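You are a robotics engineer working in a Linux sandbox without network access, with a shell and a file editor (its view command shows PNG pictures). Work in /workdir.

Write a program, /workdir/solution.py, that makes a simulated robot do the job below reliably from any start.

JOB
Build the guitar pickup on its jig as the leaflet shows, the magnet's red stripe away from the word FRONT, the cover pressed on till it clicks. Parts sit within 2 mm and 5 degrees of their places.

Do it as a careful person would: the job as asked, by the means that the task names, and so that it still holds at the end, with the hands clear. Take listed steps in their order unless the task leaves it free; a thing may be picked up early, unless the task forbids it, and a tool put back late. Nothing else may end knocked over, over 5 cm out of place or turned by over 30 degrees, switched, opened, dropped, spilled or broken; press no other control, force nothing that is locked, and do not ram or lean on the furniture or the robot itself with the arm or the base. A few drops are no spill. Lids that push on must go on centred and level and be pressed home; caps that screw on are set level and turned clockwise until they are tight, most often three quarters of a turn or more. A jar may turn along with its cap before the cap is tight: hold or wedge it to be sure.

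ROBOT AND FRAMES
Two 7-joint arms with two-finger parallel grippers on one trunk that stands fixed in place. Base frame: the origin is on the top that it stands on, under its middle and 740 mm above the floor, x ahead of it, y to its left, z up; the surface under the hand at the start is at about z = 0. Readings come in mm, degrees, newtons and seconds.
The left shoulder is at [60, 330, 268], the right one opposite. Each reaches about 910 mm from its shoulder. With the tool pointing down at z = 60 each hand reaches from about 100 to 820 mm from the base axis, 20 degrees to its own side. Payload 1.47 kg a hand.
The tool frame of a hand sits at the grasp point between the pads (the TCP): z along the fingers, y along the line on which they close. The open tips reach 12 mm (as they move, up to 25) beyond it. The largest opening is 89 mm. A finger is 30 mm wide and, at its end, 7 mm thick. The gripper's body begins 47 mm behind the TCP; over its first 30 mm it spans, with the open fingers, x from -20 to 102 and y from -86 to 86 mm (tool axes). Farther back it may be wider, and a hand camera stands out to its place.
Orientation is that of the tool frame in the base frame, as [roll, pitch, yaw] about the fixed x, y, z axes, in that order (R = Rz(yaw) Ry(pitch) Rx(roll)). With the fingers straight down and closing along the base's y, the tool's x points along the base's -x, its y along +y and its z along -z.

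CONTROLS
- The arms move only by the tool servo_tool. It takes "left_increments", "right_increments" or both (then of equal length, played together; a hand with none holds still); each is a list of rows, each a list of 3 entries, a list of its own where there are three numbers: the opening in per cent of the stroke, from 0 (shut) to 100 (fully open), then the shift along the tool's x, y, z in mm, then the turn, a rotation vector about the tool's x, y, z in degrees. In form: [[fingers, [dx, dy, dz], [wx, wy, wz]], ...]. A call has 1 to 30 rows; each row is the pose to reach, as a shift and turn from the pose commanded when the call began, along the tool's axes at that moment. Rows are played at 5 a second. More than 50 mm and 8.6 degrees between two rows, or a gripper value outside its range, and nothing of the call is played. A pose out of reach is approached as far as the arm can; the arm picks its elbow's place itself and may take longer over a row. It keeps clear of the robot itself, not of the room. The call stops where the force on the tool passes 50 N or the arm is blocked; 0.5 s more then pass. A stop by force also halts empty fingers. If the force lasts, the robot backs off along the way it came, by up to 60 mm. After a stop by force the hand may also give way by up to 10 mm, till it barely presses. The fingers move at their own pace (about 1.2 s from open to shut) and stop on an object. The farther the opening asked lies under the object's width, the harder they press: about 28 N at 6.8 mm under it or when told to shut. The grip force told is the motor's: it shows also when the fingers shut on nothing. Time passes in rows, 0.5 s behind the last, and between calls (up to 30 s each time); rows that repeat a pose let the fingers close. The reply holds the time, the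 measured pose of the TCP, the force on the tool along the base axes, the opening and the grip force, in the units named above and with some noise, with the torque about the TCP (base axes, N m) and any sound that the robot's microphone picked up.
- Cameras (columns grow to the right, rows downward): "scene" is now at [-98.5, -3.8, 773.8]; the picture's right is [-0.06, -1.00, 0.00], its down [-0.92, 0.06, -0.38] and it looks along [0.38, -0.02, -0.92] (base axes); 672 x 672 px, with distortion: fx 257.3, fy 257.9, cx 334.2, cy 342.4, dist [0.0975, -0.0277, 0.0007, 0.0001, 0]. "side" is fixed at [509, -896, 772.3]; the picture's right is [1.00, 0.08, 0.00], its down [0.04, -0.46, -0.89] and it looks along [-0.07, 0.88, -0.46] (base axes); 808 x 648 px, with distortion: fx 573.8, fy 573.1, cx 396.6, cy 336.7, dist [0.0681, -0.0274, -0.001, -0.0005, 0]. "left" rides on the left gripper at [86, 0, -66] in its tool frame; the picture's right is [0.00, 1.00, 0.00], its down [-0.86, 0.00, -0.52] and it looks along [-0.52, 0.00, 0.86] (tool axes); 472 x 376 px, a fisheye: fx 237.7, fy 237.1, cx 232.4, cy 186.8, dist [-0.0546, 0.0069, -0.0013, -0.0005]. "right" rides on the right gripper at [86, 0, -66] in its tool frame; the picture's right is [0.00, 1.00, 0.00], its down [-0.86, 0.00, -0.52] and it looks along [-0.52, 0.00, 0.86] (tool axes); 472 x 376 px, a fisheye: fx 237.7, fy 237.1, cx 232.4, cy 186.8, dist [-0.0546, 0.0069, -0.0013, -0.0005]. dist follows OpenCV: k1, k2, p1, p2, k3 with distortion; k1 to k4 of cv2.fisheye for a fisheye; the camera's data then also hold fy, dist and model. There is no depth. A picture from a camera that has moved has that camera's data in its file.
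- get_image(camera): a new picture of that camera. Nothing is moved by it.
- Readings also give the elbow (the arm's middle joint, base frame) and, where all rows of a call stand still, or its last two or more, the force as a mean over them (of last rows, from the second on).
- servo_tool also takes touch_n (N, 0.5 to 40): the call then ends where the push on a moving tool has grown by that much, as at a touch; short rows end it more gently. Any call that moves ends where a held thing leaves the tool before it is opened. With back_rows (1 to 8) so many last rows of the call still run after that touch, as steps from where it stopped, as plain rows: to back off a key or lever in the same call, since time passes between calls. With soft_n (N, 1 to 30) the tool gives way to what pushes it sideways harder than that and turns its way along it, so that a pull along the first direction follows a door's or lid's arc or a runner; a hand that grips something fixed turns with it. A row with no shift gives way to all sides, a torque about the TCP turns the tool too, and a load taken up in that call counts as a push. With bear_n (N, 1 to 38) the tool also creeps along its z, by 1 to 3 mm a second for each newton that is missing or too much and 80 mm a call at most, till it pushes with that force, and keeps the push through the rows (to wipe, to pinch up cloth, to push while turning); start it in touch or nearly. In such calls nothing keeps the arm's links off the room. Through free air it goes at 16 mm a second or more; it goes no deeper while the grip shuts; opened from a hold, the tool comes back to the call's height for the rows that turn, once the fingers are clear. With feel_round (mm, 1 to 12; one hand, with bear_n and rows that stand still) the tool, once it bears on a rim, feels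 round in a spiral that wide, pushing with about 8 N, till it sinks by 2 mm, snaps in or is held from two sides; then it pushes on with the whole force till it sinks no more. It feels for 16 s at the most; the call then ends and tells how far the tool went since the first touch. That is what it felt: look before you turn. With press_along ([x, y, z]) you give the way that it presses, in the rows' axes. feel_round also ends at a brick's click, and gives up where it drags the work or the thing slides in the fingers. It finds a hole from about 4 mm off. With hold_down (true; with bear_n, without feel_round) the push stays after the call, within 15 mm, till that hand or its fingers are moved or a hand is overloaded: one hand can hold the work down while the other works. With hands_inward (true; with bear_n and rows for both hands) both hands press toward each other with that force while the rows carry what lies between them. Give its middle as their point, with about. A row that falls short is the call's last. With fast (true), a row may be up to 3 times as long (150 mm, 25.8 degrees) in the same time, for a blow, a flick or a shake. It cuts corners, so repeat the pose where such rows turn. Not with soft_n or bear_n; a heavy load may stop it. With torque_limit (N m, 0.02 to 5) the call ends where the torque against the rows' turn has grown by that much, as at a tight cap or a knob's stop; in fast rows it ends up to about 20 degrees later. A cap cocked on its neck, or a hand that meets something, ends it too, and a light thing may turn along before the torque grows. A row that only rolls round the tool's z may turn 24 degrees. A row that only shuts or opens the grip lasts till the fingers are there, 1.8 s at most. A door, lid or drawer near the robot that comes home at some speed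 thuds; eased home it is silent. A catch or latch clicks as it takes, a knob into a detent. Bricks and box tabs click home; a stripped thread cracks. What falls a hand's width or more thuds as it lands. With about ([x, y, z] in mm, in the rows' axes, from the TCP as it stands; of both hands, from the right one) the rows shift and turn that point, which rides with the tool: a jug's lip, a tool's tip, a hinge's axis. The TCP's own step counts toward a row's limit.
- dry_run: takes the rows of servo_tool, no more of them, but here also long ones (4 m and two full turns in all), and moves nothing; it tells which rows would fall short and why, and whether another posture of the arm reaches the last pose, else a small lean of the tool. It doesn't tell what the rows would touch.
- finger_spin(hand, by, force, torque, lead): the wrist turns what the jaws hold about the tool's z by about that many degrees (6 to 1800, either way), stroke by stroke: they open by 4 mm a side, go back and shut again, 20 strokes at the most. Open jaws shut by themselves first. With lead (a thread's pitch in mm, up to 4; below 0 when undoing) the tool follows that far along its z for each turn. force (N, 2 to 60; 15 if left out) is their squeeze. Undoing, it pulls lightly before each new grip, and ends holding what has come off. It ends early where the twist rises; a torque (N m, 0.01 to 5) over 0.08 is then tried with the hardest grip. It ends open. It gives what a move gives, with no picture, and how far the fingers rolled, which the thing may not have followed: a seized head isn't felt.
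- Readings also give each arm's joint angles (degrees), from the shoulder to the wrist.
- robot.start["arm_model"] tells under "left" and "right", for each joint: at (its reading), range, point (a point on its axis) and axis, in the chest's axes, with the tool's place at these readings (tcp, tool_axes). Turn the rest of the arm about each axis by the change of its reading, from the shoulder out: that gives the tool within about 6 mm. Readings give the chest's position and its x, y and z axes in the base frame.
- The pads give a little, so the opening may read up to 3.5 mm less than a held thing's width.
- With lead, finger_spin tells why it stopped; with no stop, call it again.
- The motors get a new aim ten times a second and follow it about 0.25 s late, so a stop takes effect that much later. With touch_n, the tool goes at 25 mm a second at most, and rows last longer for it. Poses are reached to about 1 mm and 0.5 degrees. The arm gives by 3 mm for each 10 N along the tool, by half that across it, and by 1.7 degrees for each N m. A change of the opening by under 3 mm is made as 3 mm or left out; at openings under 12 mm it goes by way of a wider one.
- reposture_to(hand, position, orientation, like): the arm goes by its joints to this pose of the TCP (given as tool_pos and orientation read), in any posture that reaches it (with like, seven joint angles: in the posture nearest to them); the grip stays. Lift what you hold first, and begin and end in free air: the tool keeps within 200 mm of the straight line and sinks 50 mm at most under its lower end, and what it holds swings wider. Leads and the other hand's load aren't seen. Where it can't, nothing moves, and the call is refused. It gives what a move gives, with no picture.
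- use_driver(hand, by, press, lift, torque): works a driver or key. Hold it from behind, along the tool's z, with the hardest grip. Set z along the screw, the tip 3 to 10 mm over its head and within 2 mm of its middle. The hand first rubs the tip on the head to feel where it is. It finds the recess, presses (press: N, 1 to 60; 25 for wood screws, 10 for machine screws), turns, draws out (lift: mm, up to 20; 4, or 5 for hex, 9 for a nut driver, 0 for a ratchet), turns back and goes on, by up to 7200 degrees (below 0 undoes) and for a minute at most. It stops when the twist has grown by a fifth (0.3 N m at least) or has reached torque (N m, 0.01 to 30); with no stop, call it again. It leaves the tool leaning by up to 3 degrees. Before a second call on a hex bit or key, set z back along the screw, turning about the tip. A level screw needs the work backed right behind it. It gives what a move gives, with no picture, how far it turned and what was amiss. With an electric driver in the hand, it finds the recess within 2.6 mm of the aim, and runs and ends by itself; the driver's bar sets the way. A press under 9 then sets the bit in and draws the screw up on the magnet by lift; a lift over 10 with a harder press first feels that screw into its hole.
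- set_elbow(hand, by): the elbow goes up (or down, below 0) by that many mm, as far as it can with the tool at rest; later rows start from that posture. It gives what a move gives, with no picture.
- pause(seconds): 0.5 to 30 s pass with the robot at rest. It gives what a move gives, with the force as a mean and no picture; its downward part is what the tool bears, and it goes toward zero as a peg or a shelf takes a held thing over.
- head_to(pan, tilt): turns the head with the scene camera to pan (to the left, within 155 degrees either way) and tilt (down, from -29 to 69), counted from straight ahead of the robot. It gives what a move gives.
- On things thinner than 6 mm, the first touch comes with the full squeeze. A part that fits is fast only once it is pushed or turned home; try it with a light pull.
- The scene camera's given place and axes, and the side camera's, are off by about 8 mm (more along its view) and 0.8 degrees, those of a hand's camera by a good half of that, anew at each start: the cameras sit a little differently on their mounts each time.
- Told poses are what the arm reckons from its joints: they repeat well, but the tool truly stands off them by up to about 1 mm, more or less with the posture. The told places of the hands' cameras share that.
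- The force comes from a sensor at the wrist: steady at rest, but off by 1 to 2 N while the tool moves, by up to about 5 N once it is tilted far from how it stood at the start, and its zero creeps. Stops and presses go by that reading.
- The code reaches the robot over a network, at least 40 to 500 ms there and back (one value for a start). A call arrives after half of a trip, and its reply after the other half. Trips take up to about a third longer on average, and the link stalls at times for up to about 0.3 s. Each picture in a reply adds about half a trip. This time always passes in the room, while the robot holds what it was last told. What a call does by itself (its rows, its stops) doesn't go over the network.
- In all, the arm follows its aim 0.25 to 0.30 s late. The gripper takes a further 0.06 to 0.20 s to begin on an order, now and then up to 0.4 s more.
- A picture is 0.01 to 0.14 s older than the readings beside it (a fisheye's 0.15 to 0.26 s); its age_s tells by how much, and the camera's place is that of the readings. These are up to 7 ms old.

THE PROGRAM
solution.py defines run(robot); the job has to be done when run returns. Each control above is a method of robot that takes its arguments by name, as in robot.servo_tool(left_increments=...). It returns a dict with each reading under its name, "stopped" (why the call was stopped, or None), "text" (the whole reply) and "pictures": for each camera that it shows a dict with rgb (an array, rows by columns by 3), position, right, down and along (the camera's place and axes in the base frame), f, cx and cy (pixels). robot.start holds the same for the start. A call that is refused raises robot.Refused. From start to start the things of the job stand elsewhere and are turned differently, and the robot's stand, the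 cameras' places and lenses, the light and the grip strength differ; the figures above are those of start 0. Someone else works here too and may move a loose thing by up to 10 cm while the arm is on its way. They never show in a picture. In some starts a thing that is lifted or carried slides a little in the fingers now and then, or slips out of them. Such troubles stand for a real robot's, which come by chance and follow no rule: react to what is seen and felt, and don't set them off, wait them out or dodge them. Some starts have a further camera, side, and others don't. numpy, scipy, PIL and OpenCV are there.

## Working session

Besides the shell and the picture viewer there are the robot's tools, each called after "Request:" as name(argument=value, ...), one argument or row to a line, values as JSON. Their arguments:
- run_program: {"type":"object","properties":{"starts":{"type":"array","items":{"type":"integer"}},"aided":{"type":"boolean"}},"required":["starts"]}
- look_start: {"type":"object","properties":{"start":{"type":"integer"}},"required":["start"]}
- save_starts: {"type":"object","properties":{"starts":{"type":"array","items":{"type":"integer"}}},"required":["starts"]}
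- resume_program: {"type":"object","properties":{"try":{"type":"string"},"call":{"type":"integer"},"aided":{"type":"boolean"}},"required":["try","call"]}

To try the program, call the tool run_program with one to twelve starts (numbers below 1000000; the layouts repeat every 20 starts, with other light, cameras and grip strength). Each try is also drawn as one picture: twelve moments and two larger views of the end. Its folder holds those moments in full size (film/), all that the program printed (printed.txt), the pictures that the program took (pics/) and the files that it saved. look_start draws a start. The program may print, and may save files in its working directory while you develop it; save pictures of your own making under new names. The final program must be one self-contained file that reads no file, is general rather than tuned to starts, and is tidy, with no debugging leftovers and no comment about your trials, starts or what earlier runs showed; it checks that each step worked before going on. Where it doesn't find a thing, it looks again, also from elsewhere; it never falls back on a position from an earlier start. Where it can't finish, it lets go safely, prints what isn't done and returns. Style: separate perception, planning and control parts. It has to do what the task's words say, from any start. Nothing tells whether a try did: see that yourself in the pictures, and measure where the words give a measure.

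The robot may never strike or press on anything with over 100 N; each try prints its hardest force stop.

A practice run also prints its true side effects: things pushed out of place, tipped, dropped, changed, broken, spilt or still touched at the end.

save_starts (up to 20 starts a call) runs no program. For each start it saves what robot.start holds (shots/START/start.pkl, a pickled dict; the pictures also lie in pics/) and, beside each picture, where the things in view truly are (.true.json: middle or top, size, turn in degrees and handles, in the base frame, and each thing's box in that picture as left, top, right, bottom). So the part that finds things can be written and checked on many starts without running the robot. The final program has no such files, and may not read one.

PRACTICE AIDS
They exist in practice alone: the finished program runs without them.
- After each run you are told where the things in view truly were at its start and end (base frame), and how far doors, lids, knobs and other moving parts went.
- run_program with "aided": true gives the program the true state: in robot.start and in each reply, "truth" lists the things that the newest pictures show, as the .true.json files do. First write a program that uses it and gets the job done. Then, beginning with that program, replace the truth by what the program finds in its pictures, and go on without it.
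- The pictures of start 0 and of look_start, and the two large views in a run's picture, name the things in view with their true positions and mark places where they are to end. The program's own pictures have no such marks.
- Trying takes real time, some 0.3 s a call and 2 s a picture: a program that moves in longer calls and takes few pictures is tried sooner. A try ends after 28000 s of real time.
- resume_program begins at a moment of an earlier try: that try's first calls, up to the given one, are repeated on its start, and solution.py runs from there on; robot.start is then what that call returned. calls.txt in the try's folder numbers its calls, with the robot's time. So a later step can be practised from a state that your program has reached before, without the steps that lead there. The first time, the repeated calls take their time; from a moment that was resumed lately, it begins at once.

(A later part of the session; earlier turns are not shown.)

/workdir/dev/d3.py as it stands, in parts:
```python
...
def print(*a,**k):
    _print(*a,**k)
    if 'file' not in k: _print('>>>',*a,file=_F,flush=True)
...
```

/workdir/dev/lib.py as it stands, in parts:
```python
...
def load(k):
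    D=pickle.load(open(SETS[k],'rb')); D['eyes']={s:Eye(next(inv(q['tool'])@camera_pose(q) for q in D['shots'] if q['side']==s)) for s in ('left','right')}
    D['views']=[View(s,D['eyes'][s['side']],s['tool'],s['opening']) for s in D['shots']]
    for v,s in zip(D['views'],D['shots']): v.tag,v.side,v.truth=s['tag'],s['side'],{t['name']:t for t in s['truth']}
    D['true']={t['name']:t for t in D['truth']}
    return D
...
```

Request:
run_program(
  starts=[220,221,222,223,224,225,226,227,228,229,231,232],
  aided=true,
)

```text
start 220: the program ran to its end; ended at 580 s after 390 calls; force stops 0; side effects: none; picture: runs/048_start220/film.png
truly, at the start (base frame, mm): pickup baseplate middle [106.0, 44.0, 16.0], turned -9.0 degrees; bar magnet middle [290.0, 180.0, 20.0], turned 90.0 degrees; black coil bobbin middle [393.0, -1.0, 6.0], turned -63.0 degrees; cream coil bobbin middle [122.0, -39.0, 10.0], turned 69.0 degrees; pickup cover middle [259.0, -136.0, 19.0], turned 103.0 degrees; guitar pickup leaflet middle [544.0, -56.0, 133.0], turned -87.0 degrees; pickup jig middle [245.0, 40.0, 22.0], turned -90.0 degrees; pickup work board middle [245.0, 40.0, 9.0], turned -90.0 degrees; drum pad set volume knob middle [761.0, -220.0, 84.0], turned to 0.0 degrees (shut 0.0, open 270.0); drum pad set power switch middle [756.0, -370.0, 90.0], turned to -0.0 degrees (shut 0.0, open 36.0); yellow pedal lead middle [264.0, -423.0, 4.0]; yellow patch plug middle [155.0, -402.0, 7.0], turned -90.0 degrees; blue pedal lead middle [264.0, 503.0, 4.0]
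truly, at the end (base frame, mm): pickup baseplate middle [245.0, 39.0, 38.0], turned -90.0 degrees; bar magnet middle [245.0, 39.0, 39.0], turned -90.0 degrees; black coil bobbin middle [237.0, 39.0, 47.0], turned 90.0 degrees; cream coil bobbin middle [253.0, 40.0, 47.0], turned 90.0 degrees; pickup cover middle [245.0, 39.0, 45.0], turned 90.0 degrees; yellow pedal lead middle [264.0, -423.0, 4.0]; green pedal lead middle [264.0, -507.0, 4.0]; blue pedal lead middle [264.0, 503.0, 4.0]; yellow patch plug middle [155.0, -402.0, 7.0], turned -90.0 degrees; yellow patch plug middle [155.0, -444.0, 7.0], turned -90.0 degrees; green patch plug middle [155.0, -486.0, 7.0], turned -90.0 degrees; blue patch plug middle [155.0, 482.0, 7.0], turned -90.0 degrees; blue patch plug middle [155.0, 524.0, 7.0], turned -90.0 degrees; green patch plug middle [155.0, -528.0, 7.0], turned -90.0 degrees; red pedal lead middle [264.0, 587.0, 4.0]; red patch plug middle [155.0, 566.0, 7.0], turned -90.0 degrees
truly, parts that move: drum pad set volume knob turns from 0 (shut) to 270 (open) degrees: 0 at the start, 0 to 0 on the way, 0 at the end; drum pad set power switch turns from 0 (shut) to 36 (open) degrees: -0 at the start, -0 to -0 on the way, -0 at the end
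Trying again: the cover does not sit right.
The pickup is built, and its cover has clicked.

start 221: the program ran to its end; ended at 663 s after 360 calls; force stops 0; side effects: none; picture: runs/048_start221/film.png
truly, at the start (base frame, mm): pickup baseplate middle [192.0, 174.0, 16.0], turned 98.0 degrees; bar magnet middle [340.0, 130.0, 20.0], turned 90.0 degrees; black coil bobbin middle [403.0, -154.0, 15.0], turned -109.0 degrees; cream coil bobbin middle [200.0, -123.0, 15.0], turned 101.0 degrees; pickup cover middle [311.0, -155.0, 19.0], turned 93.0 degrees; guitar pickup leaflet middle [581.0, 59.0, 133.0], turned -85.0 degrees; pickup jig middle [295.0, -10.0, 22.0], turned -90.0 degrees; pickup work board middle [295.0, -10.0, 9.0], turned -90.0 degrees; yellow pedal lead middle [314.0, -473.0, 4.0]; yellow patch plug middle [205.0, -452.0, 7.0], turned -90.0 degrees; blue pedal lead middle [314.0, 453.0, 4.0]; drum pad set volume knob middle [811.0, -270.0, 84.0], turned to 0.0 degrees (shut 0.0, open 270.0)
truly, at the end (base frame, mm): pickup baseplate middle [295.0, -10.0, 38.0], turned 90.0 degrees; bar magnet middle [295.0, -10.0, 39.0], turned -89.0 degrees; black coil bobbin middle [287.0, -10.0, 47.0], turned -89.0 degrees; cream coil bobbin middle [303.0, -10.0, 47.0], turned 91.0 degrees; pickup cover middle [295.0, -10.0, 45.0], turned 89.0 degrees; blue pedal lead middle [314.0, 453.0, 4.0]; yellow pedal lead middle [314.0, -473.0, 4.0]; yellow patch plug middle [205.0, -452.0, 7.0], turned -90.0 degrees; blue patch plug middle [205.0, 432.0, 7.0], turned -90.0 degrees; blue patch plug middle [205.0, 474.0, 7.0], turned -90.0 degrees; yellow patch plug middle [205.0, -494.0, 7.0], turned -90.0 degrees; red pedal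 lead middle [314.0, 537.0, 4.0]; red patch plug middle [205.0, 516.0, 7.0], turned -90.0 degrees; green patch plug middle [205.0, -536.0, 7.0], turned -90.0 degrees; green pedal lead middle [314.0, -557.0, 4.0]; red patch plug middle [205.0, 558.0, 7.0], turned -90.0 degrees
truly, parts that move: drum pad set volume knob turns from 0 (shut) to 270 (open) degrees: 0 at the start, 0 to 0 on the way, 0 at the end
Trying again: the left hand did not get through (stopped in row 3 (left hand): the held thing left the tool; the commanded pose is now the measured one).
Trying again: the cream bobbin has been moved.
The pickup is built, and its cover has clicked.

start 222: the program ran to its end; ended at 559 s after 424 calls; force stops 0; side effects: none; picture: runs/048_start222/film.png
truly, at the start (base frame, mm): pickup baseplate middle [113.0, 228.0, 11.0], turned -84.0 degrees; bar magnet middle [290.0, 180.0, 20.0], turned 90.0 degrees; black coil bobbin middle [404.0, 150.0, 6.0], turned 42.0 degrees; cream coil bobbin middle [156.0, -131.0, 15.0], turned 21.0 degrees; pickup cover middle [243.0, -132.0, 19.0], turned -56.0 degrees; guitar pickup leaflet middle [548.0, 63.0, 133.0], turned -89.0 degrees; pickup jig middle [245.0, 40.0, 22.0], turned -90.0 degrees; blue pedal lead middle [264.0, 503.0, 4.0]; pickup work board middle [245.0, 40.0, 9.0], turned -90.0 degrees; blue patch plug middle [155.0, 482.0, 7.0], turned -90.0 degrees; red pedal lead middle [264.0, 587.0, 4.0]; blue patch plug middle [155.0, 524.0, 7.0], turned -90.0 degrees
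truly, at the end (base frame, mm): pickup baseplate middle [245.0, 39.0, 38.0], turned -90.0 degrees; bar magnet middle [245.0, 40.0, 39.0], turned -89.0 degrees; black coil bobbin middle [238.0, 40.0, 47.0], turned 90.0 degrees; cream coil bobbin middle [253.0, 40.0, 47.0], turned 90.0 degrees; pickup cover middle [245.0, 39.0, 45.0], turned -90.0 degrees; yellow pedal lead middle [264.0, -423.0, 4.0]; blue pedal lead middle [264.0, 503.0, 4.0]; green pedal lead middle [264.0, -507.0, 4.0]; yellow patch plug middle [155.0, -402.0, 7.0], turned -90.0 degrees; yellow patch plug middle [155.0, -444.0, 7.0], turned -90.0 degrees; blue patch plug middle [155.0, 482.0, 7.0], turned -90.0 degrees; green patch plug middle [155.0, -486.0, 7.0], turned -90.0 degrees; blue patch plug middle [155.0, 524.0, 7.0], turned -90.0 degrees; green patch plug middle [155.0, -528.0, 7.0], turned -90.0 degrees; red pedal lead middle [264.0, 587.0, 4.0]; red patch plug middle [155.0, 566.0, 7.0], turned -90.0 degrees
The pickup is built, and its cover has clicked.

start 223: the program ran to its end; ended at 563 s after 395 calls; force stops 0; side effects: none; picture: runs/048_start223/film.png
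truly, at the start (base frame, mm): pickup baseplate middle [189.0, 96.0, 16.0], turned -2.0 degrees; bar magnet middle [340.0, 230.0, 20.0], turned 90.0 degrees; black coil bobbin middle [378.0, 230.0, 15.0], turned 110.0 degrees; cream coil bobbin middle [259.0, -127.0, 12.0], turned 23.0 degrees; pickup cover middle [297.0, -28.0, 19.0], turned 45.0 degrees; guitar pickup leaflet middle [576.0, 51.0, 133.0], turned -81.0 degrees; pickup jig middle [295.0, 90.0, 22.0], turned -90.0 degrees; pickup work board middle [295.0, 90.0, 9.0], turned -90.0 degrees; blue pedal lead middle [314.0, 553.0, 4.0]; blue patch plug middle [205.0, 532.0, 7.0], turned -90.0 degrees; blue patch plug middle [205.0, 574.0, 7.0], turned -90.0 degrees; red pedal lead middle [314.0, 637.0, 4.0]
truly, at the end (base frame, mm): pickup baseplate middle [295.0, 89.0, 38.0], turned -90.0 degrees; bar magnet middle [295.0, 89.0, 39.0], turned -90.0 degrees; black coil bobbin middle [287.0, 89.0, 47.0], turned 90.0 degrees; cream coil bobbin middle [303.0, 89.0, 47.0], turned -90.0 degrees; pickup cover middle [295.0, 89.0, 45.0], turned -90.0 degrees; green pedal lead middle [314.0, -457.0, 4.0]; yellow pedal lead middle [314.0, -373.0, 4.0]; green patch plug middle [205.0, -436.0, 7.0], turned -90.0 degrees; yellow patch plug middle [205.0, -394.0, 7.0], turned -90.0 degrees; green patch plug middle [205.0, -478.0, 7.0], turned -90.0 degrees; yellow patch plug middle [205.0, -352.0, 7.0], turned -90.0 degrees; blue patch plug middle [205.0, 532.0, 7.0], turned -90.0 degrees; blue pedal lead middle [314.0, 553.0, 4.0]; blue patch plug middle [205.0, 574.0, 7.0], turned -90.0 degrees; red patch plug middle [205.0, 616.0, 7.0], turned -90.0 degrees; red pedal lead middle [314.0, 637.0, 4.0]
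Trying again: the magnet does not sit right.
The pickup is built, and its cover has clicked.

start 224: the program ran to its end; ended at 609 s after 369 calls; force stops 0; side effects: none; picture: runs/048_start224/film.png
truly, at the start (base frame, mm): pickup baseplate middle [206.0, 66.0, 20.0], turned -121.0 degrees; bar magnet middle [340.0, 130.0, 20.0], turned 90.0 degrees; black coil bobbin middle [456.0, -22.0, 6.0], turned 4.0 degrees; cream coil bobbin middle [208.0, -78.0, 15.0], turned -134.0 degrees; pickup cover middle [293.0, -150.0, 19.0], turned -90.0 degrees; guitar pickup leaflet middle [610.0, -11.0, 133.0], turned -92.0 degrees; pickup jig middle [295.0, -10.0, 22.0], turned -90.0 degrees; pickup work board middle [295.0, -10.0, 9.0], turned -90.0 degrees; yellow pedal lead middle [314.0, -473.0, 4.0]; blue pedal lead middle [314.0, 453.0, 4.0]; drum pad set volume knob middle [811.0, -270.0, 84.0], turned to 0.0 degrees (shut 0.0, open 270.0); yellow patch plug middle [205.0, -452.0, 7.0], turned -90.0 degrees; blue patch plug middle [205.0, 432.0, 7.0], turned -90.0 degrees
truly, at the end (base frame, mm): pickup baseplate middle [295.0, -10.0, 38.0], turned -90.0 degrees; bar magnet middle [295.0, -9.0, 39.0], turned -90.0 degrees; black coil bobbin middle [287.0, -10.0, 47.0], turned -89.0 degrees; cream coil bobbin middle [303.0, -10.0, 47.0], turned 90.0 degrees; pickup cover middle [295.0, -10.0, 45.0], turned -90.0 degrees; blue pedal lead middle [314.0, 453.0, 4.0]; yellow pedal lead middle [314.0, -473.0, 4.0]; yellow patch plug middle [205.0, -452.0, 7.0], turned -90.0 degrees; blue patch plug middle [205.0, 432.0, 7.0], turned -90.0 degrees; blue patch plug middle [205.0, 474.0, 7.0], turned -90.0 degrees; yellow patch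 plug middle [205.0, -494.0, 7.0], turned -90.0 degrees; red pedal lead middle [314.0, 537.0, 4.0]; red patch plug middle [205.0, 516.0, 7.0], turned -90.0 degrees; green patch plug middle [205.0, -536.0, 7.0], turned -90.0 degrees; green pedal lead middle [314.0, -557.0, 4.0]; red patch plug middle [205.0, 558.0, 7.0], turned -90.0 degrees
truly, parts that move: drum pad set volume knob turns from 0 (shut) to 270 (open) degrees: 0 at the start, 0 to 0 on the way, 0 at the end
Trying again: the left hand did not get through (stopped in row 6 (left hand): the held thing left the tool; the commanded pose is now the measured one).
Trying again: the fingers met something beside the black bobbin.
The pickup is built, and its cover has clicked.

start 225: the program ran to its end; ended at 526 s after 301 calls; force stops 0; side effects: none; picture: runs/048_start225/film.png
truly, at the start (base frame, mm): pickup baseplate middle [232.0, 161.0, 20.0], turned -127.0 degrees; bar magnet middle [340.0, 130.0, 20.0], turned 90.0 degrees; black coil bobbin middle [433.0, -100.0, 6.0], turned -63.0 degrees; cream coil bobbin middle [158.0, 103.0, 6.0], turned -64.0 degrees; pickup cover middle [312.0, -210.0, 19.0], turned 146.0 degrees; guitar pickup leaflet middle [592.0, -20.0, 133.0], turned -94.0 degrees; pickup jig middle [295.0, -10.0, 22.0], turned -90.0 degrees; pickup work board middle [295.0, -10.0, 9.0], turned -90.0 degrees; drum pad set volume knob middle [811.0, -270.0, 84.0], turned to 0.0 degrees (shut 0.0, open 270.0); blue pedal lead middle [314.0, 453.0, 4.0]; blue patch plug middle [205.0, 432.0, 7.0], turned -90.0 degrees
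truly, at the end (base frame, mm): pickup baseplate middle [295.0, -10.0, 38.0], turned -90.0 degrees; bar magnet middle [295.0, -10.0, 39.0], turned -90.0 degrees; black coil bobbin middle [288.0, -10.0, 47.0], turned 90.0 degrees; cream coil bobbin middle [303.0, -10.0, 47.0], turned 90.0 degrees; pickup cover middle [295.0, -10.0, 45.0], turned 90.0 degrees; blue pedal lead middle [314.0, 453.0, 4.0]; yellow pedal lead middle [314.0, -473.0, 4.0]; blue patch plug middle [205.0, 432.0, 7.0], turned -90.0 degrees; yellow patch plug middle [205.0, -452.0, 7.0], turned -90.0 degrees; blue patch plug middle [205.0, 474.0, 7.0], turned -90.0 degrees; yellow patch plug middle [205.0, -494.0, 7.0], turned -90.0 degrees; red patch plug middle [205.0, 516.0, 7.0], turned -90.0 degrees; red pedal lead middle [314.0, 537.0, 4.0]; green pedal lead middle [314.0, -557.0, 4.0]; green patch plug middle [205.0, -536.0, 7.0], turned -90.0 degrees; red patch plug middle [205.0, 558.0, 7.0], turned -90.0 degrees
truly, parts that move: drum pad set volume knob turns from 0 (shut) to 270 (open) degrees: 0 at the start, 0 to 0 on the way, 0 at the end
The pickup is built, and its cover has clicked.

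start 226: the program ran to its end; ended at 2162 s after 3322 calls; force stops 0; side effects: none; picture: runs/048_start226/film.png
truly, at the start (base frame, mm): pickup baseplate middle [257.0, 217.0, 20.0], turned 145.0 degrees; bar magnet middle [340.0, 180.0, 20.0], turned 90.0 degrees; black coil bobbin middle [445.0, 166.0, 6.0], turned 53.0 degrees; cream coil bobbin middle [170.0, -75.0, 11.0], turned -147.0 degrees; pickup cover middle [281.0, -130.0, 19.0], turned -29.0 degrees; red patch plug middle [205.0, 608.0, 7.0], turned -90.0 degrees; red pedal lead middle [314.0, 587.0, 4.0]; red patch plug middle [205.0, 566.0, 7.0], turned -90.0 degrees; blue patch plug middle [205.0, 524.0, 7.0], turned -90.0 degrees; blue pedal lead middle [314.0, 503.0, 4.0]; guitar pickup leaflet middle [607.0, -14.0, 133.0], turned -88.0 degrees; pickup jig middle [295.0, 40.0, 22.0], turned -90.0 degrees; blue patch plug middle [205.0, 482.0, 7.0], turned -90.0 degrees; pickup work board middle [295.0, 40.0, 9.0], turned -90.0 degrees
truly, at the end (base frame, mm): pickup baseplate middle [295.0, 40.0, 38.0], turned -90.0 degrees; bar magnet middle [295.0, 40.0, 39.0], turned -90.0 degrees; black coil bobbin middle [288.0, 40.0, 47.0], turned 90.0 degrees; cream coil bobbin middle [367.0, -125.0, 15.0], turned 62.0 degrees; pickup cover middle [281.0, -130.0, 19.0], turned -29.0 degrees; yellow pedal lead middle [314.0, -423.0, 4.0]; yellow patch plug middle [205.0, -402.0, 7.0], turned -90.0 degrees; yellow patch plug middle [205.0, -444.0, 7.0], turned -90.0 degrees; blue pedal lead middle [314.0, 503.0, 4.0]; green pedal lead middle [314.0, -507.0, 4.0]; green patch plug middle [205.0, -486.0, 7.0], turned -90.0 degrees; blue patch plug middle [205.0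, 482.0, 7.0], turned -90.0 degrees; blue patch plug middle [205.0, 524.0, 7.0], turned -90.0 degrees; green patch plug middle [205.0, -528.0, 7.0], turned -90.0 degrees; red patch plug middle [205.0, 566.0, 7.0], turned -90.0 degrees; red pedal lead middle [314.0, 587.0, 4.0]
Trying again: the magnet does not go in.
Trying again: the magnet does not sit right.
Trying again: the cream bobbin has been moved.
Trying again: the cream bobbin did not come up.
Trying again: the cream bobbin did not come up.
Trying again: the right hand did not get through (stopped in row 8 (right hand): the held thing left the tool; the commanded pose is now the measured one).
Gave up, as the cream bobbin could not be fitted. Not done: the cream bobbin is not fitted, the cover is not fitted, the cover is not pressed home.

start 227: the program ran to its end; ended at 422 s after 296 calls; force stops 0; side effects: none; picture: runs/048_start227/film.png
truly, at the start (base frame, mm): pickup baseplate middle [209.0, 136.0, 20.0], turned 104.0 degrees; bar magnet middle [340.0, 130.0, 20.0], turned 90.0 degrees; black coil bobbin middle [387.0, -185.0, 15.0], turned -89.0 degrees; cream coil bobbin middle [189.0, -51.0, 15.0], turned -92.0 degrees; pickup cover middle [293.0, -150.0, 19.0], turned -90.0 degrees; guitar pickup leaflet middle [563.0, -102.0, 133.0], turned -100.0 degrees; pickup jig middle [295.0, -10.0, 22.0], turned -90.0 degrees; pickup work board middle [295.0, -10.0, 9.0], turned -90.0 degrees; yellow pedal lead middle [314.0, -473.0, 4.0]; yellow patch plug middle [205.0, -452.0, 7.0], turned -90.0 degrees; yellow patch plug middle [205.0, -494.0, 7.0], turned -90.0 degrees; blue pedal lead middle [314.0, 453.0, 4.0]
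truly, at the end (base frame, mm): pickup baseplate middle [295.0, -10.0, 38.0], turned 90.0 degrees; bar magnet middle [295.0, -10.0, 39.0], turned -90.0 degrees; black coil bobbin middle [286.0, -10.0, 47.0], turned -90.0 degrees; cream coil bobbin middle [303.0, -10.0, 47.0], turned -90.0 degrees; pickup cover middle [295.0, -10.0, 45.0], turned -90.0 degrees; blue pedal lead middle [314.0, 453.0, 4.0]; yellow pedal lead middle [314.0, -473.0, 4.0]; blue patch plug middle [205.0, 432.0, 7.0], turned -90.0 degrees; yellow patch plug middle [205.0, -452.0, 7.0], turned -90.0 degrees; blue patch plug middle [205.0, 474.0, 7.0], turned -90.0 degrees; yellow patch plug middle [205.0, -494.0, 7.0], turned -90.0 degrees; red pedal lead middle [314.0, 537.0, 4.0]; red patch plug middle [205.0, 516.0, 7.0], turned -90.0 degrees; green patch plug middle [205.0, -536.0, 7.0], turned -90.0 degrees; green pedal lead middle [314.0, -557.0, 4.0]; red patch plug middle [205.0, 558.0, 7.0], turned -90.0 degrees
The pickup is built, and its cover has clicked.

start 228: the program ran to its end; ended at 509 s after 327 calls; force stops 0; side effects: none; picture: runs/048_start228/film.png
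truly, at the start (base frame, mm): pickup baseplate middle [181.0, -17.0, 16.0], turned -3.0 degrees; bar magnet middle [340.0, 130.0, 20.0], turned 90.0 degrees; black coil bobbin middle [445.0, 88.0, 6.0], turned -130.0 degrees; cream coil bobbin middle [166.0, -97.0, 7.0], turned 81.0 degrees; pickup cover middle [293.0, -150.0, 19.0], turned -90.0 degrees; pickup jig middle [295.0, -10.0, 22.0], turned -90.0 degrees; guitar pickup leaflet middle [608.0, 5.0, 133.0], turned -89.0 degrees; pickup work board middle [295.0, -10.0, 9.0], turned -90.0 degrees; yellow pedal lead middle [314.0, -473.0, 4.0]
truly, at the end (base frame, mm): pickup baseplate middle [295.0, -10.0, 38.0], turned -90.0 degrees; bar magnet middle [295.0, -11.0, 39.0], turned -90.0 degrees; black coil bobbin middle [287.0, -10.0, 47.0], turned -90.0 degrees; cream coil bobbin middle [303.0, -10.0, 47.0], turned 90.0 degrees; pickup cover middle [295.0, -10.0, 45.0], turned -90.0 degrees; blue pedal lead middle [314.0, 453.0, 4.0]; yellow pedal lead middle [314.0, -473.0, 4.0]; blue patch plug middle [205.0, 432.0, 7.0], turned -90.0 degrees; yellow patch plug middle [205.0, -452.0, 7.0], turned -90.0 degrees; blue patch plug middle [205.0, 474.0, 7.0], turned -90.0 degrees; yellow patch plug middle [205.0, -494.0, 7.0], turned -90.0 degrees; red pedal lead middle [314.0, 537.0, 4.0]; red patch plug middle [205.0, 516.0, 7.0], turned -90.0 degrees; green patch plug middle [205.0, -536.0, 7.0], turned -90.0 degrees; green pedal lead middle [314.0, -557.0, 4.0]; red patch plug middle [205.0, 558.0, 7.0], turned -90.0 degrees
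The pickup is built, and its cover has clicked.

start 229: the program ran to its end; ended at 483 s after 329 calls; force stops 0; side effects: none; picture: runs/048_start229/film.png
truly, at the start (base frame, mm): pickup baseplate middle [156.0, 56.0, 16.0], turned -129.0 degrees; bar magnet middle [340.0, 230.0, 20.0], turned 90.0 degrees; black coil bobbin middle [438.0, 0.0, 6.0], turned -96.0 degrees; cream coil bobbin middle [313.0, -136.0, 6.0], turned 24.0 degrees; pickup cover middle [283.0, -37.0, 19.0], turned 16.0 degrees; pickup jig middle [295.0, 90.0, 22.0], turned -90.0 degrees; guitar pickup leaflet middle [586.0, 68.0, 133.0], turned -93.0 degrees; pickup work board middle [295.0, 90.0, 9.0], turned -90.0 degrees; blue pedal lead middle [314.0, 553.0, 4.0]; yellow pedal lead middle [314.0, -373.0, 4.0]; blue patch plug middle [205.0, 532.0, 7.0], turned -90.0 degrees; yellow patch plug middle [205.0, -352.0, 7.0], turned -90.0 degrees
truly, at the end (base frame, mm): pickup baseplate middle [295.0, 90.0, 38.0], turned 90.0 degrees; bar magnet middle [295.0, 89.0, 39.0], turned -90.0 degrees; black coil bobbin middle [287.0, 89.0, 47.0], turned 90.0 degrees; cream coil bobbin middle [303.0, 89.0, 47.0], turned -90.0 degrees; pickup cover middle [295.0, 90.0, 45.0], turned -90.0 degrees; green pedal lead middle [314.0, -457.0, 4.0]; yellow pedal lead middle [314.0, -373.0, 4.0]; green patch plug middle [205.0, -436.0, 7.0], turned -90.0 degrees; yellow patch plug middle [205.0, -394.0, 7.0], turned -90.0 degrees; green patch plug middle [205.0, -478.0, 7.0], turned -90.0 degrees; yellow patch plug middle [205.0, -352.0, 7.0], turned -90.0 degrees; blue patch plug middle [205.0, 532.0, 7.0], turned -90.0 degrees; blue pedal lead middle [314.0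, 553.0, 4.0]; blue patch plug middle [205.0, 574.0, 7.0], turned -90.0 degrees; red patch plug middle [205.0, 616.0, 7.0], turned -90.0 degrees; red pedal lead middle [314.0, 637.0, 4.0]
truly, parts that move: drum pad set volume knob turns from 0 (shut) to 270 (open) degrees: 0 at the start, 0 to 0 on the way, 0 at the end
The pickup is built, and its cover has clicked.

start 231: the program ran to its end; ended at 530 s after 301 calls; force stops 0; side effects: none; picture: runs/048_start231/film.png
truly, at the start (base frame, mm): pickup baseplate middle [188.0, 73.0, 16.0], turned -127.0 degrees; bar magnet middle [340.0, 130.0, 20.0], turned 90.0 degrees; black coil bobbin middle [451.0, 34.0, 6.0], turned -158.0 degrees; cream coil bobbin middle [157.0, 215.0, 6.0], turned -89.0 degrees; pickup cover middle [293.0, -150.0, 19.0], turned -90.0 degrees; pickup jig middle [295.0, -10.0, 22.0], turned -90.0 degrees; guitar pickup leaflet middle [596.0, 22.0, 133.0], turned -91.0 degrees; pickup work board middle [295.0, -10.0, 9.0], turned -90.0 degrees; blue patch plug middle [205.0, 432.0, 7.0], turned -90.0 degrees; blue pedal lead middle [314.0, 453.0, 4.0]; blue patch plug middle [205.0, 474.0, 7.0], turned -90.0 degrees
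truly, at the end (base frame, mm): pickup baseplate middle [295.0, -10.0, 38.0], turned 90.0 degrees; bar magnet middle [295.0, -11.0, 39.0], turned -90.0 degrees; black coil bobbin middle [287.0, -10.0, 47.0], turned -90.0 degrees; cream coil bobbin middle [303.0, -11.0, 47.0], turned -90.0 degrees; pickup cover middle [295.0, -10.0, 45.0], turned -90.0 degrees; blue pedal lead middle [314.0, 453.0, 4.0]; yellow pedal lead middle [314.0, -473.0, 4.0]; blue patch plug middle [205.0, 432.0, 7.0], turned -90.0 degrees; yellow patch plug middle [205.0, -452.0, 7.0], turned -90.0 degrees; blue patch plug middle [205.0, 474.0, 7.0], turned -90.0 degrees; yellow patch plug middle [205.0, -494.0, 7.0], turned -90.0 degrees; red pedal lead middle [314.0, 537.0, 4.0]; red patch plug middle [205.0, 516.0, 7.0], turned -90.0 degrees; green patch plug middle [205.0, -536.0, 7.0], turned -90.0 degrees; green pedal lead middle [314.0, -557.0, 4.0]; red patch plug middle [205.0, 558.0, 7.0], turned -90.0 degrees
The pickup is built, and its cover has clicked.

start 232: the program ran to its end; ended at 565 s after 375 calls; force stops 0; side effects: none; picture: runs/048_start232/film.png
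truly, at the start (base frame, mm): pickup baseplate middle [111.0, -11.0, 11.0], turned -91.0 degrees; bar magnet middle [290.0, 180.0, 20.0], turned 90.0 degrees; black coil bobbin middle [383.0, -37.0, 6.0], turned -67.0 degrees; cream coil bobbin middle [118.0, -150.0, 6.0], turned -110.0 degrees; pickup cover middle [248.0, -112.0, 19.0], turned -43.0 degrees; guitar pickup leaflet middle [525.0, 130.0, 133.0], turned -92.0 degrees; pickup jig middle [245.0, 40.0, 22.0], turned -90.0 degrees; pickup work board middle [245.0, 40.0, 9.0], turned -90.0 degrees; yellow pedal lead middle [264.0, -423.0, 4.0]; drum pad set volume knob middle [761.0, -220.0, 84.0], turned to 0.0 degrees (shut 0.0, open 270.0); yellow patch plug middle [155.0, -402.0, 7.0], turned -90.0 degrees; green pedal lead middle [264.0, -507.0, 4.0]; yellow patch plug middle [155.0, -444.0, 7.0], turned -90.0 degrees
truly, at the end (base frame, mm): pickup baseplate middle [245.0, 40.0, 38.0], turned -90.0 degrees; bar magnet middle [245.0, 40.0, 39.0], turned -90.0 degrees; black coil bobbin middle [237.0, 39.0, 47.0], turned 90.0 degrees; cream coil bobbin middle [253.0, 40.0, 47.0], turned 90.0 degrees; pickup cover middle [245.0, 40.0, 45.0], turned 90.0 degrees; yellow pedal lead middle [264.0, -423.0, 4.0]; green pedal lead middle [264.0, -507.0, 4.0]; blue pedal lead middle [264.0, 503.0, 4.0]; yellow patch plug middle [155.0, -402.0, 7.0], turned -90.0 degrees; yellow patch plug middle [155.0, -444.0, 7.0], turned -90.0 degrees; green patch plug middle [155.0, -486.0, 7.0], turned -90.0 degrees; green patch plug middle [155.0, -528.0, 7.0], turned -90.0 degrees; blue patch plug middle [155.0, 524.0, 7.0], turned -90.0 degrees; red pedal lead middle [264.0, 587.0, 4.0]; red patch plug middle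 [155.0, 566.0, 7.0], turned -90.0 degrees; red patch plug middle [155.0, 608.0, 7.0], turned -90.0 degrees
truly, parts that move: drum pad set volume knob turns from 0 (shut) to 270 (open) degrees: 0 at the start, 0 to 0 on the way, 0 at the end
The pickup is built, and its cover has clicked.
```

```bash
cd /workdir; grep -E "MOVE|>>>|measure cream|UNTANGLE " runs/048_start226/log.txt | sed -E 's/ +/ /g' | cut -c1-190 | sed -n '1,48p'
```

```text
[75 274s] MOVE right baseplate fit [ 0. 0. 29.2 180. 0. 180. ] 39.9 cost 5 at [ 258.4 216.5 38.2 -180. -0. -35.5] to [295.6 39.5 27. 0. 0. -90.2]
[120 320s] MOVE left magnet fit [ 0. 0. 26.5 180. 0. 0. ] 18.3 cost 9 at [ 340.8 179.6 43.4 -180. 0. 90.3] to [295.9 39.6 36.3 -0. 0. -90.4]
>>> Trying again: the magnet does not go in.
[246 411s] MOVE left magnet fit [ 0. 0. 26.5 180. 0. 180. ] 18.3 cost 20 at [ 340.7 179.8 43.4 -180. 0. -89.9] to [295.6 40.1 36.3 -0. 0. -90. ]
>>> Trying again: the magnet does not sit right.
[306 502s] MOVE left black bobbin fit [ 0. 0. 24.2 180. 0. -90. ] 66 cost 0 at [ 445.8 165.2 24.2 -180. -0. -37.5] to [287.8 40.1 41.2 0. -0. 89.9]
[339 521s] UNTANGLE left [ 168.4 -83.8 67.5 -180. 0.3 -90.1] [176. -56. -94. 131. -66. 66. 30.]
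[834 656s] measure cream bobbin True [54, 55] [171. -74.7 6.2 -6.8 -10.9 34. ] [0.95, 0.76] true [169.0, -75.0, 11.0] y-146.0 t13
[854 675s] MOVE right cream bobbin LAY [ 0. 0. 27.2 180. 0. 0. ] 23.1 cost 53 at [165. -74.9 32.7 173.2 -10.9 34. ] to [365.5 -87.9 9. -0. -0. 90. ]
[881 700s] measure cream bobbin True [58, 59] [365.4 -88.2 9. -0. 0. 90.3] [0.79, 0.88] true [365.0, -88.0, 15.0] y-89.0 t0
[915 718s] MOVE right cream bobbin LAY [ 0. 5. 24.2 180. 0. -90. ] 66 cost 18 at [360.4 -88.3 33.2 180. -0. 0.3] to [ 365.5 -130.4 9. -0. -0. 90. ]
[941 742s] measure cream bobbin True [62, 63] [ 366.1 -130.8 9. -0. 0. 90. ] [0.9, 0.73] true [365.0, -130.0, 15.0] y-90.0 t0
[977 759s] MOVE right cream bobbin LAY [ 0. 5. 24.2 180. 0. -90. ] 66 cost 12 at [ 361.1 -130.8 33.2 180. -0. -0. ] to [365.5 -87.9 9. -0. -0. 90. ]
>>> Trying again: the cream bobbin has been moved.
[986 773s] measure cream bobbin False [65, 66] [ 366.1 -130.8 9. -0. 0. 90. ] [0.17, 0.24] true [351.0, -70.0, 15.0] y-92.0 t0
[998 803s] measure cream bobbin True [69, 70] [351.2 -70.3 9. -0. -0. 88.1] [0.92, 0.75] true [351.0, -70.0, 15.0] y-92.0 t0
[1359 911s] MOVE right cream bobbin LAY [ 0. 5. 24.2 180. 0. -90. ] 66 cost 18 at [ 346.2 -70.2 33.2 -180. -0. -1.9] to [ 365.5 -109.1 9. -0. -0. 90. ]
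[1385 934s] measure cream bobbin True [75, 76] [ 365.4 -109. 9. -0. -0. 89.6] [0.9, 0.8] true [365.0, -108.0, 15.0] y-90.0 t0
[1434 958s] MOVE right cream bobbin LAY [ 0. 0. 27.2 180. 0. 0. ] 23.1 cost 48 at [ 365.4 -109. 36.2 180. -0. 89.6] to [365.5 -66.6 9. -0. -0. 90. ]
[1460 981s] measure cream bobbin True [79, 80] [365. -65.8 9. -0. 0. -91.3] [0.64, 0.91] true [365.0, -65.0, 15.0] y-91.0 t0
[1495 998s] MOVE right cream bobbin LAY [ 0. 5. 24.2 180. 0. 90. ] 66 cost 18 at [ 370. -65.9 33.2 -180. 0. -1.3] to [ 365.5 -109.1 9. 0. 0. -90. ]
[1521 1022s] measure cream bobbin True [83, 84] [ 366.1 -108.6 9. -0. 0. 89.9] [0.9, 0.78] true [366.0, -108.0, 15.0] y-90.0 t0
[1570 1045s] MOVE right cream bobbin LAY [ 0. 0. 27.2 180. 0. 0. ] 23.1 cost 48 at [ 366.1 -108.6 36.2 180. 0. 89.9] to [365.5 -66.6 9. -0. -0. 90. ]
[1597 1071s] measure cream bobbin True [87, 88] [365.1 -65.6 9. 0. 0. -90. ] [0.84, 0.92] true [364.0, -65.0, 15.0] y-90.0 t0
[1632 1091s] MOVE right cream bobbin LAY [ 0. 5. 24.2 180. 0. 90. ] 66 cost 18 at [ 370.1 -65.6 33.2 -180. -0. 0. ] to [ 365.5 -109.1 9. 0. 0. -90. ]
[1658 1115s] measure cream bobbin True [91, 92] [ 366.1 -108.8 9. -0. 0. 89.6] [0.89, 0.77] true [365.0, -108.0, 15.0] y-90.0 t0
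[1707 1137s] MOVE right cream bobbin LAY [ 0. 0. 27.2 180. 0. 0. ] 23.1 cost 48 at [ 366.1 -108.8 36.2 180. 0. 89.6] to [365.5 -66.6 9. -0. -0. 90. ]
[1733 1160s] measure cream bobbin True [95, 96] [365.3 -65.7 9. -0. -0. 89.5] [0.76, 0.89] true [365.0, -65.0, 15.0] y-90.0 t0
[1769 1177s] MOVE right cream bobbin LAY [ 0. 5. 24.2 180. 0. -90. ] 66 cost 18 at [ 360.3 -65.7 33.2 -180. -0. -0.5] to [ 365.5 -109.1 9. -0. -0. 90. ]
[1795 1200s] measure cream bobbin True [99, 100] [ 366.5 -108.9 9. -0. 0. 90.6] [0.91, 0.81] true [366.0, -108.0, 15.0] y-89.0 t0
[1841 1223s] MOVE right cream bobbin LAY [ 0. 0. 27.2 180. 0. 0. ] 23.1 cost 48 at [ 366.5 -108.9 36.2 180. 0. 90.6] to [365.5 -66.6 9. -0. -0. 90. ]
[1868 1247s] measure cream bobbin True [103, 104] [365.1 -66.3 9. -0. 0. 90. ] [0.83, 0.91] true [364.0, -66.0, 15.0] y-90.0 t0
[1904 1265s] MOVE right cream bobbin LAY [ 0. 5. 24.2 180. 0. -90. ] 66 cost 18 at [360.1 -66.3 33.2 180. -0. 0. ] to [ 365.5 -109.1 9. -0. -0. 90. ]
[1930 1289s] measure cream bobbin True [107, 108] [ 366. -109.4 9. -0. -0. 90.1] [0.88, 0.59] true [365.0, -109.0, 15.0] y-89.0 t0
[1976 1308s] MOVE right cream bobbin LAY [ 0. 0. 27.2 180. 0. 0. ] 23.1 cost 48 at [ 366. -109.4 36.2 180. -0. 90.1] to [365.5 -66.6 9. -0. -0. 90. ]
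[2002 1333s] measure cream bobbin True [111, 112] [365. -65.7 9. -0. -0. 89.5] [0.82, 0.92] true [364.0, -65.0, 15.0] y-90.0 t0
[2038 1350s] MOVE right cream bobbin LAY [ 0. 5. 24.2 180. 0. -90. ] 66 cost 18 at [ 360. -65.7 33.2 -180. -0. -0.5] to [ 365.5 -109.1 9. -0. -0. 90. ]
[2065 1374s] measure cream bobbin True [115, 116] [ 366.7 -108.7 9. 0. 0. -90.9] [0.67, 0.56] true [366.0, -108.0, 15.0] y-90.0 t0
[2114 1397s] MOVE right cream bobbin LAY [ 0. 0. 27.2 180. 0. 180. ] 23.1 cost 48 at [ 366.7 -108.7 36.2 180. -0. 89.1] to [365.5 -66.6 9. 0. 0. -90. ]
>>> Trying again: the cream bobbin did not come up.
[2131 1417s] measure cream bobbin True [119, 120] [ 366.8 -104.7 9. -0. -0. 90.5] [0.68, 0.89] true [366.0, -104.0, 15.0] y-89.0 t0
[2497 1517s] MOVE right cream bobbin LAY [ 0. 5. 24.2 180. 0. -90. ] 66 cost 16 at [ 361.8 -104.7 33.2 -180. -0. 0.5] to [ 365.5 -130.4 9. -0. -0. 90. ]
[2523 1544s] measure cream bobbin True [125, 126] [ 365.8 -131. 9. 0. 0. -90.2] [0.88, 0.73] true [365.0, -130.0, 15.0] y-90.0 t0
[2559 1563s] MOVE right cream bobbin LAY [ 0. 0. 27.2 180. 0. 180. ] 23.1 cost 24 at [ 365.8 -131. 36.2 180. -0. 89.8] to [365.5 -87.9 9. 0. 0. -90. ]
>>> Trying again: the cream bobbin did not come up.
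[2576 1584s] measure cream bobbin True [129, 130] [ 367.4 -123.9 9. -0. 0. 88.1] [0.69, 0.88] true [367.0, -123.0, 15.0] y-92.0 t0
[2935 1695s] MOVE right cream bobbin LAY [ 0. 5. 24.2 180. 0. 90. ] 66 cost 26 at [ 362.4 -123.8 33.2 -180. 0. 178.1] to [365.5 -87.9 9. 0. 0. -90. ]
[2962 1723s] measure cream bobbin True [135, 136] [366.8 -87.3 9. -0. -0. 90. ] [0.9, 0.83] true [367.0, -87.0, 15.0] y90.0 t0
```

```bash
cd /workdir; L=runs/048_start226/log.txt; grep -E "dry run fails" $L | awk '{print $6}' | sort | uniq -c; awk -F'[][ ]' '$2>=336 && $2<=346' $L | sed -E 's/ +/ /g' | cut -c1-330; echo ...; awk -F'[][ ]' '$2>=881 && $2<=915' $L | sed -E 's/ +/ /g' | cut -c1-330 | sed -n '1,4p;12,14p;20,22p;28,34p'; grep -m1 -n calibrated $L | cut -c1-100
```

```text
    990 left
   1120 right
[336 518s] jig [52, 53] [295.7 39.4 9. -0. 0. -89.9] True 0.92
[336 519s] offset black bobbin True [52, 53] [-0.02 0.37 0.17 2.51 -0.59 0.54] [0.84, 0.86] [0.5 0.57] true [287.0, 40.0, 47.0] y90.0 t0
[339 521s] UNTANGLE left [ 168.4 -83.8 67.5 -180. 0.3 -90.1] [176. -56. -94. 131. -66. 66. 30.]
[340 523s] UNTANGLED left [301.4 420.2 279.7 179.9 0. -90.1] [-127. -99. 37. 137. 51. 131. 175.]
[341 524s] dry run fails left 2 [301. 420. 280. 0. 0. -90.] [ 159. -74. 68. 0. 0. -180.] [-127. -99. 37. 137. 51. 131. 175.] left : row 1, 2, 3 (row 1: the arm would meet the robot's body; short by 75.0 mm and 12.0 degrees; another posture of the arm reaches the last pose)
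[342 524s] dry run fails left 4 [301. 420. 280. 0. 0. -90.] [ 159. -74. 68. 0. 0. -180.] [-127. -99. 37. 137. 51. 131. 175.] left : row 3, 4, 5, 6 (row 3: the arm would meet the robot's body; short by 76.0 mm and 13.0 degrees; another posture of the arm reaches the last pose)
[343 524s] dry run fails left 5 [301. 420. 280. 0. 0. -90.] [ 159. -74. 68. 0. 0. -180.] [-127. -99. 37. 137. 51. 131. 175.] left : row 2, 3, 4, 5, 6, 7, 8 (row 2: the arm would meet the robot's body; short by 68.0 mm and 0.0 degrees; another posture of the arm reaches the last pose)
[344 525s] dry run fails left 6 [301. 420. 280. 0. 0. -90.] [ 159. -74. 68. 0. 0. -180.] [-127. -99. 37. 137. 51. 131. 175.] left : row 2, 3, 4, 5, 6, 7, 8 (row 2: the arm would meet the robot's body; short by 70.0 mm and 0.0 degrees; another posture of the arm reaches the last pose)
[345 525s] dry run fails left 5 [301. 420. 280. 0. 0. -90.] [ 159. -74. 68. 0. 0. -180.] [-127. -99. 37. 137. 51. 131. 175.] left : row 2, 3, 4, 5, 6, 7, 8 (row 2: the arm would meet the robot's body; short by 106.0 mm and 11.0 degrees; another posture of the arm reaches the last pose)
[346 525s] dry run fails left 2 [301. 420. 280. 0. 0. -90.] [ 160. -77. 68. 0. 0. -165.] [-127. -99. 37. 137. 51. 131. 175.] left : row 1, 2, 3 (row 1: the arm would meet the robot's body; short by 79.0 mm and 10.0 degrees; another posture of the arm reaches the last pose)
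...
[881 700s] measure cream bobbin True [58, 59] [365.4 -88.2 9. -0. 0. 90.3] [0.79, 0.88] true [365.0, -88.0, 15.0] y-89.0 t0
[883 702s] dry run fails right 2 [376. -86. 70. 0. -0. 9.] [370. -88. 50. -0. -0. 0.] [118. 18. -79. 142. 29. 38. 8.] right : row 4, 5 (row 4: the arm would meet the other arm; short by 35.0 mm and 0.0 degrees; no clear posture reaches the last pose from here; it does with the tool turned by [15.0, 0.0, 0.0] degrees about the ba
[885 703s] dry run fails right 2 [376. -86. 70. 0. -0. 9.] [360. -88. 50. -0. -0. 0.] [118. 18. -79. 142. 29. 38. 8.] right : row 7, 8 (row 7: the arm would meet the other arm; short by 14.0 mm and 17.0 degrees; no clear posture reaches the last pose from here; it does with the tool turned by [0.0, 15.0, 0.0] degrees about the b
[887 704s] dry run fails right 2 [376. -86. 70. 0. -0. 9.] [360. -88. 50. -0. -0. 180.] [118. 18. -79. 142. 29. 38. 8.] right : row 10, 11 (row 10: the arm would meet the other arm; short by 27.0 mm and 34.0 degrees; no clear posture reaches the last pose from here; it does with the tool turned by [15.0, 0.0, 0.0] degrees about 
[898 707s] dry run fails left 4 [301. 420. 280. 0. 0. -90.] [ 360. -88. 50. -0. -0. -180.] [-127. -99. 37. 137. 51. 131. 175.] left : row 3, 4, 5, 6, 7, 8 (row 3: the arm would meet the robot's body; short by 59.0 mm and 10.0 degrees; another posture of the arm reaches the last pose)
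[899 707s] dry run fails left 5 [301. 420. 280. 0. 0. -90.] [ 360. -88. 50. -0. -0. -180.] [-127. -99. 37. 137. 51. 131. 175.] left : row 2, 3, 4, 5, 6, 7, 8, 9, 10 (row 2: the arm would meet the robot's body; short by 63.0 mm and 0.0 degrees; another posture of the arm reaches the last pose)
[900 707s] dry run fails left 6 [301. 420. 280. 0. 0. -90.] [ 360. -88. 50. -0. -0. -180.] [-127. -99. 37. 137. 51. 131. 175.] left : row 2, 3, 4, 5, 6, 7, 8, 9, 10 (row 2: the arm would meet the robot's body; short by 70.0 mm and 0.0 degrees; another posture of the arm reaches the last pose)
[906 709s] dry run fails left 5 [301. 420. 280. 0. 0. -90.] [360. -88. 50. -0. -0. 0.] [-127. -99. 37. 137. 51. 131. 175.] left : row 2, 3, 4, 5, 6, 7, 8, 9 (row 2: the arm would meet the robot's body; short by 106.0 mm and 11.0 degrees; another posture of the arm reaches the last pose)
[907 709s] dry run fails left 2 [301. 420. 280. 0. 0. -90.] [ 370. -88. 50. -0. -0. -180.] [-127. -99. 37. 137. 51. 131. 175.] left : row 1, 2, 3, 4, 5 (row 1: joint 2, 7 at its end (1 is at the shoulder); short by 49.0 mm and 7.0 degrees; another posture of the arm reaches the last pose)
[908 709s] dry run fails left 4 [301. 420. 280. 0. 0. -90.] [ 370. -88. 50. -0. -0. -180.] [-127. -99. 37. 137. 51. 131. 175.] left : row 3, 4, 5, 6, 7, 8 (row 3: the arm would meet the robot's body; short by 63.0 mm and 10.0 degrees; another posture of the arm reaches the last pose)
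3:[34 28s] calibrated right [ 83.3   1.7 -71.4 -30.8   0.   90. ] [0.  0.  0.7] [150.37 150.95 139.5
```

View /workdir/runs/048_start226/film.png

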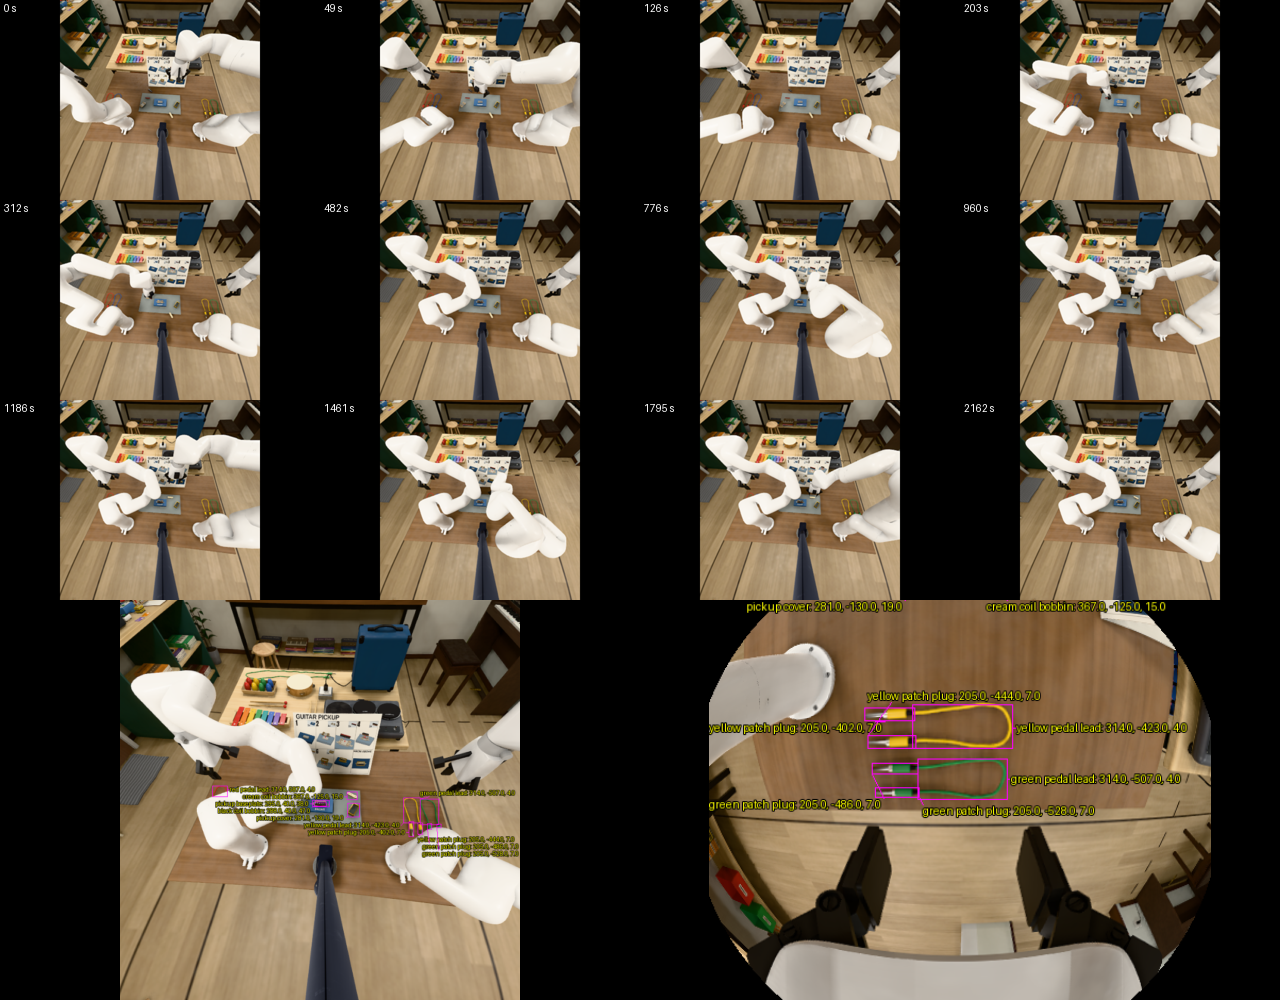

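```bash
cd /workdir; grep -h UNTANGLED runs/0[234]*/log.txt | sed -E 's/ +/ /g; s/^\[[^]]*\] UNTANGLED//; s/\[ ?[0-9. -]*\] \[/[/' | sort | awk '{print}' | sed -E 's/\. / /g' | column -c 200 | head -30; python - <<'E'
import pickle,glob,numpy as np
np.set_printoptions(suppress=True,precision=0,linewidth=200)
st=pickle.load(open('/workdir/shots/0/start.pkl','rb'))
print(st['arm_model']['left']['range'])
E
cat dev/fk.py | head -40
```

```text
[[-175.0, 175.0], [-116.0, 118.0], [-175.0, 175.0], [-3.0, 181.0], [-175.0, 175.0], [-95.0, 178.0], [-175.0, 175.0]]
from lib import *
from scipy.optimize import least_squares
st=pickle.load(open(f'/workdir/shots/19/start.pkl','rb'))
def fk(q,side='left'):
    m=st['arm_model'][side]; T=np.eye(4)
    for a,p,ax,qq in zip(m['at'],m['point'],m['axis'],q):
        ax=np.array(ax)/norm(ax); R=cv2.Rodrigues(ax*np.radians(qq-a))[0]; T=T@frame(R,np.array(p)-R@p)
    return twist(z=268)@T@frame(np.array(m['tool_axes']).T,m['tcp'])
if __name__=='__main__':
    print(show(fk(st['left_joint angles'])),st['left_tool_pos'],st['left_joint angles'])
    for z in (30,70,110,230):
      for lean in (0,-15,15,50):
        row=[]
        for r in (150,200,250,300,350,400,450,500,600,700):
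            G=twist(60+r,330,z,ry=-lean)@pointing_down(0,0,0,0)
            f=lambda x:untwist(inv(G)@fk([x[0],x[1],0,x[2],0,x[3],x[4]]))
            s=least_squares(f,[0,10,120,40,0]); row.append(f'{r}:{s.x[1]:.0f}/{s.x[2]:.0f}/{s.x[3]:.0f}'+('!' if s.cost>1 else ''))
        print(z,lean,' '.join(row))bash: column: command not found
```

Request:
save_starts(
  starts=[226],
)

```text
shots/226: start.pkl, pics/000_scene.true.json, pics/000_right.true.json, pics/000_left.true.json, pics/000_side.true.json
```

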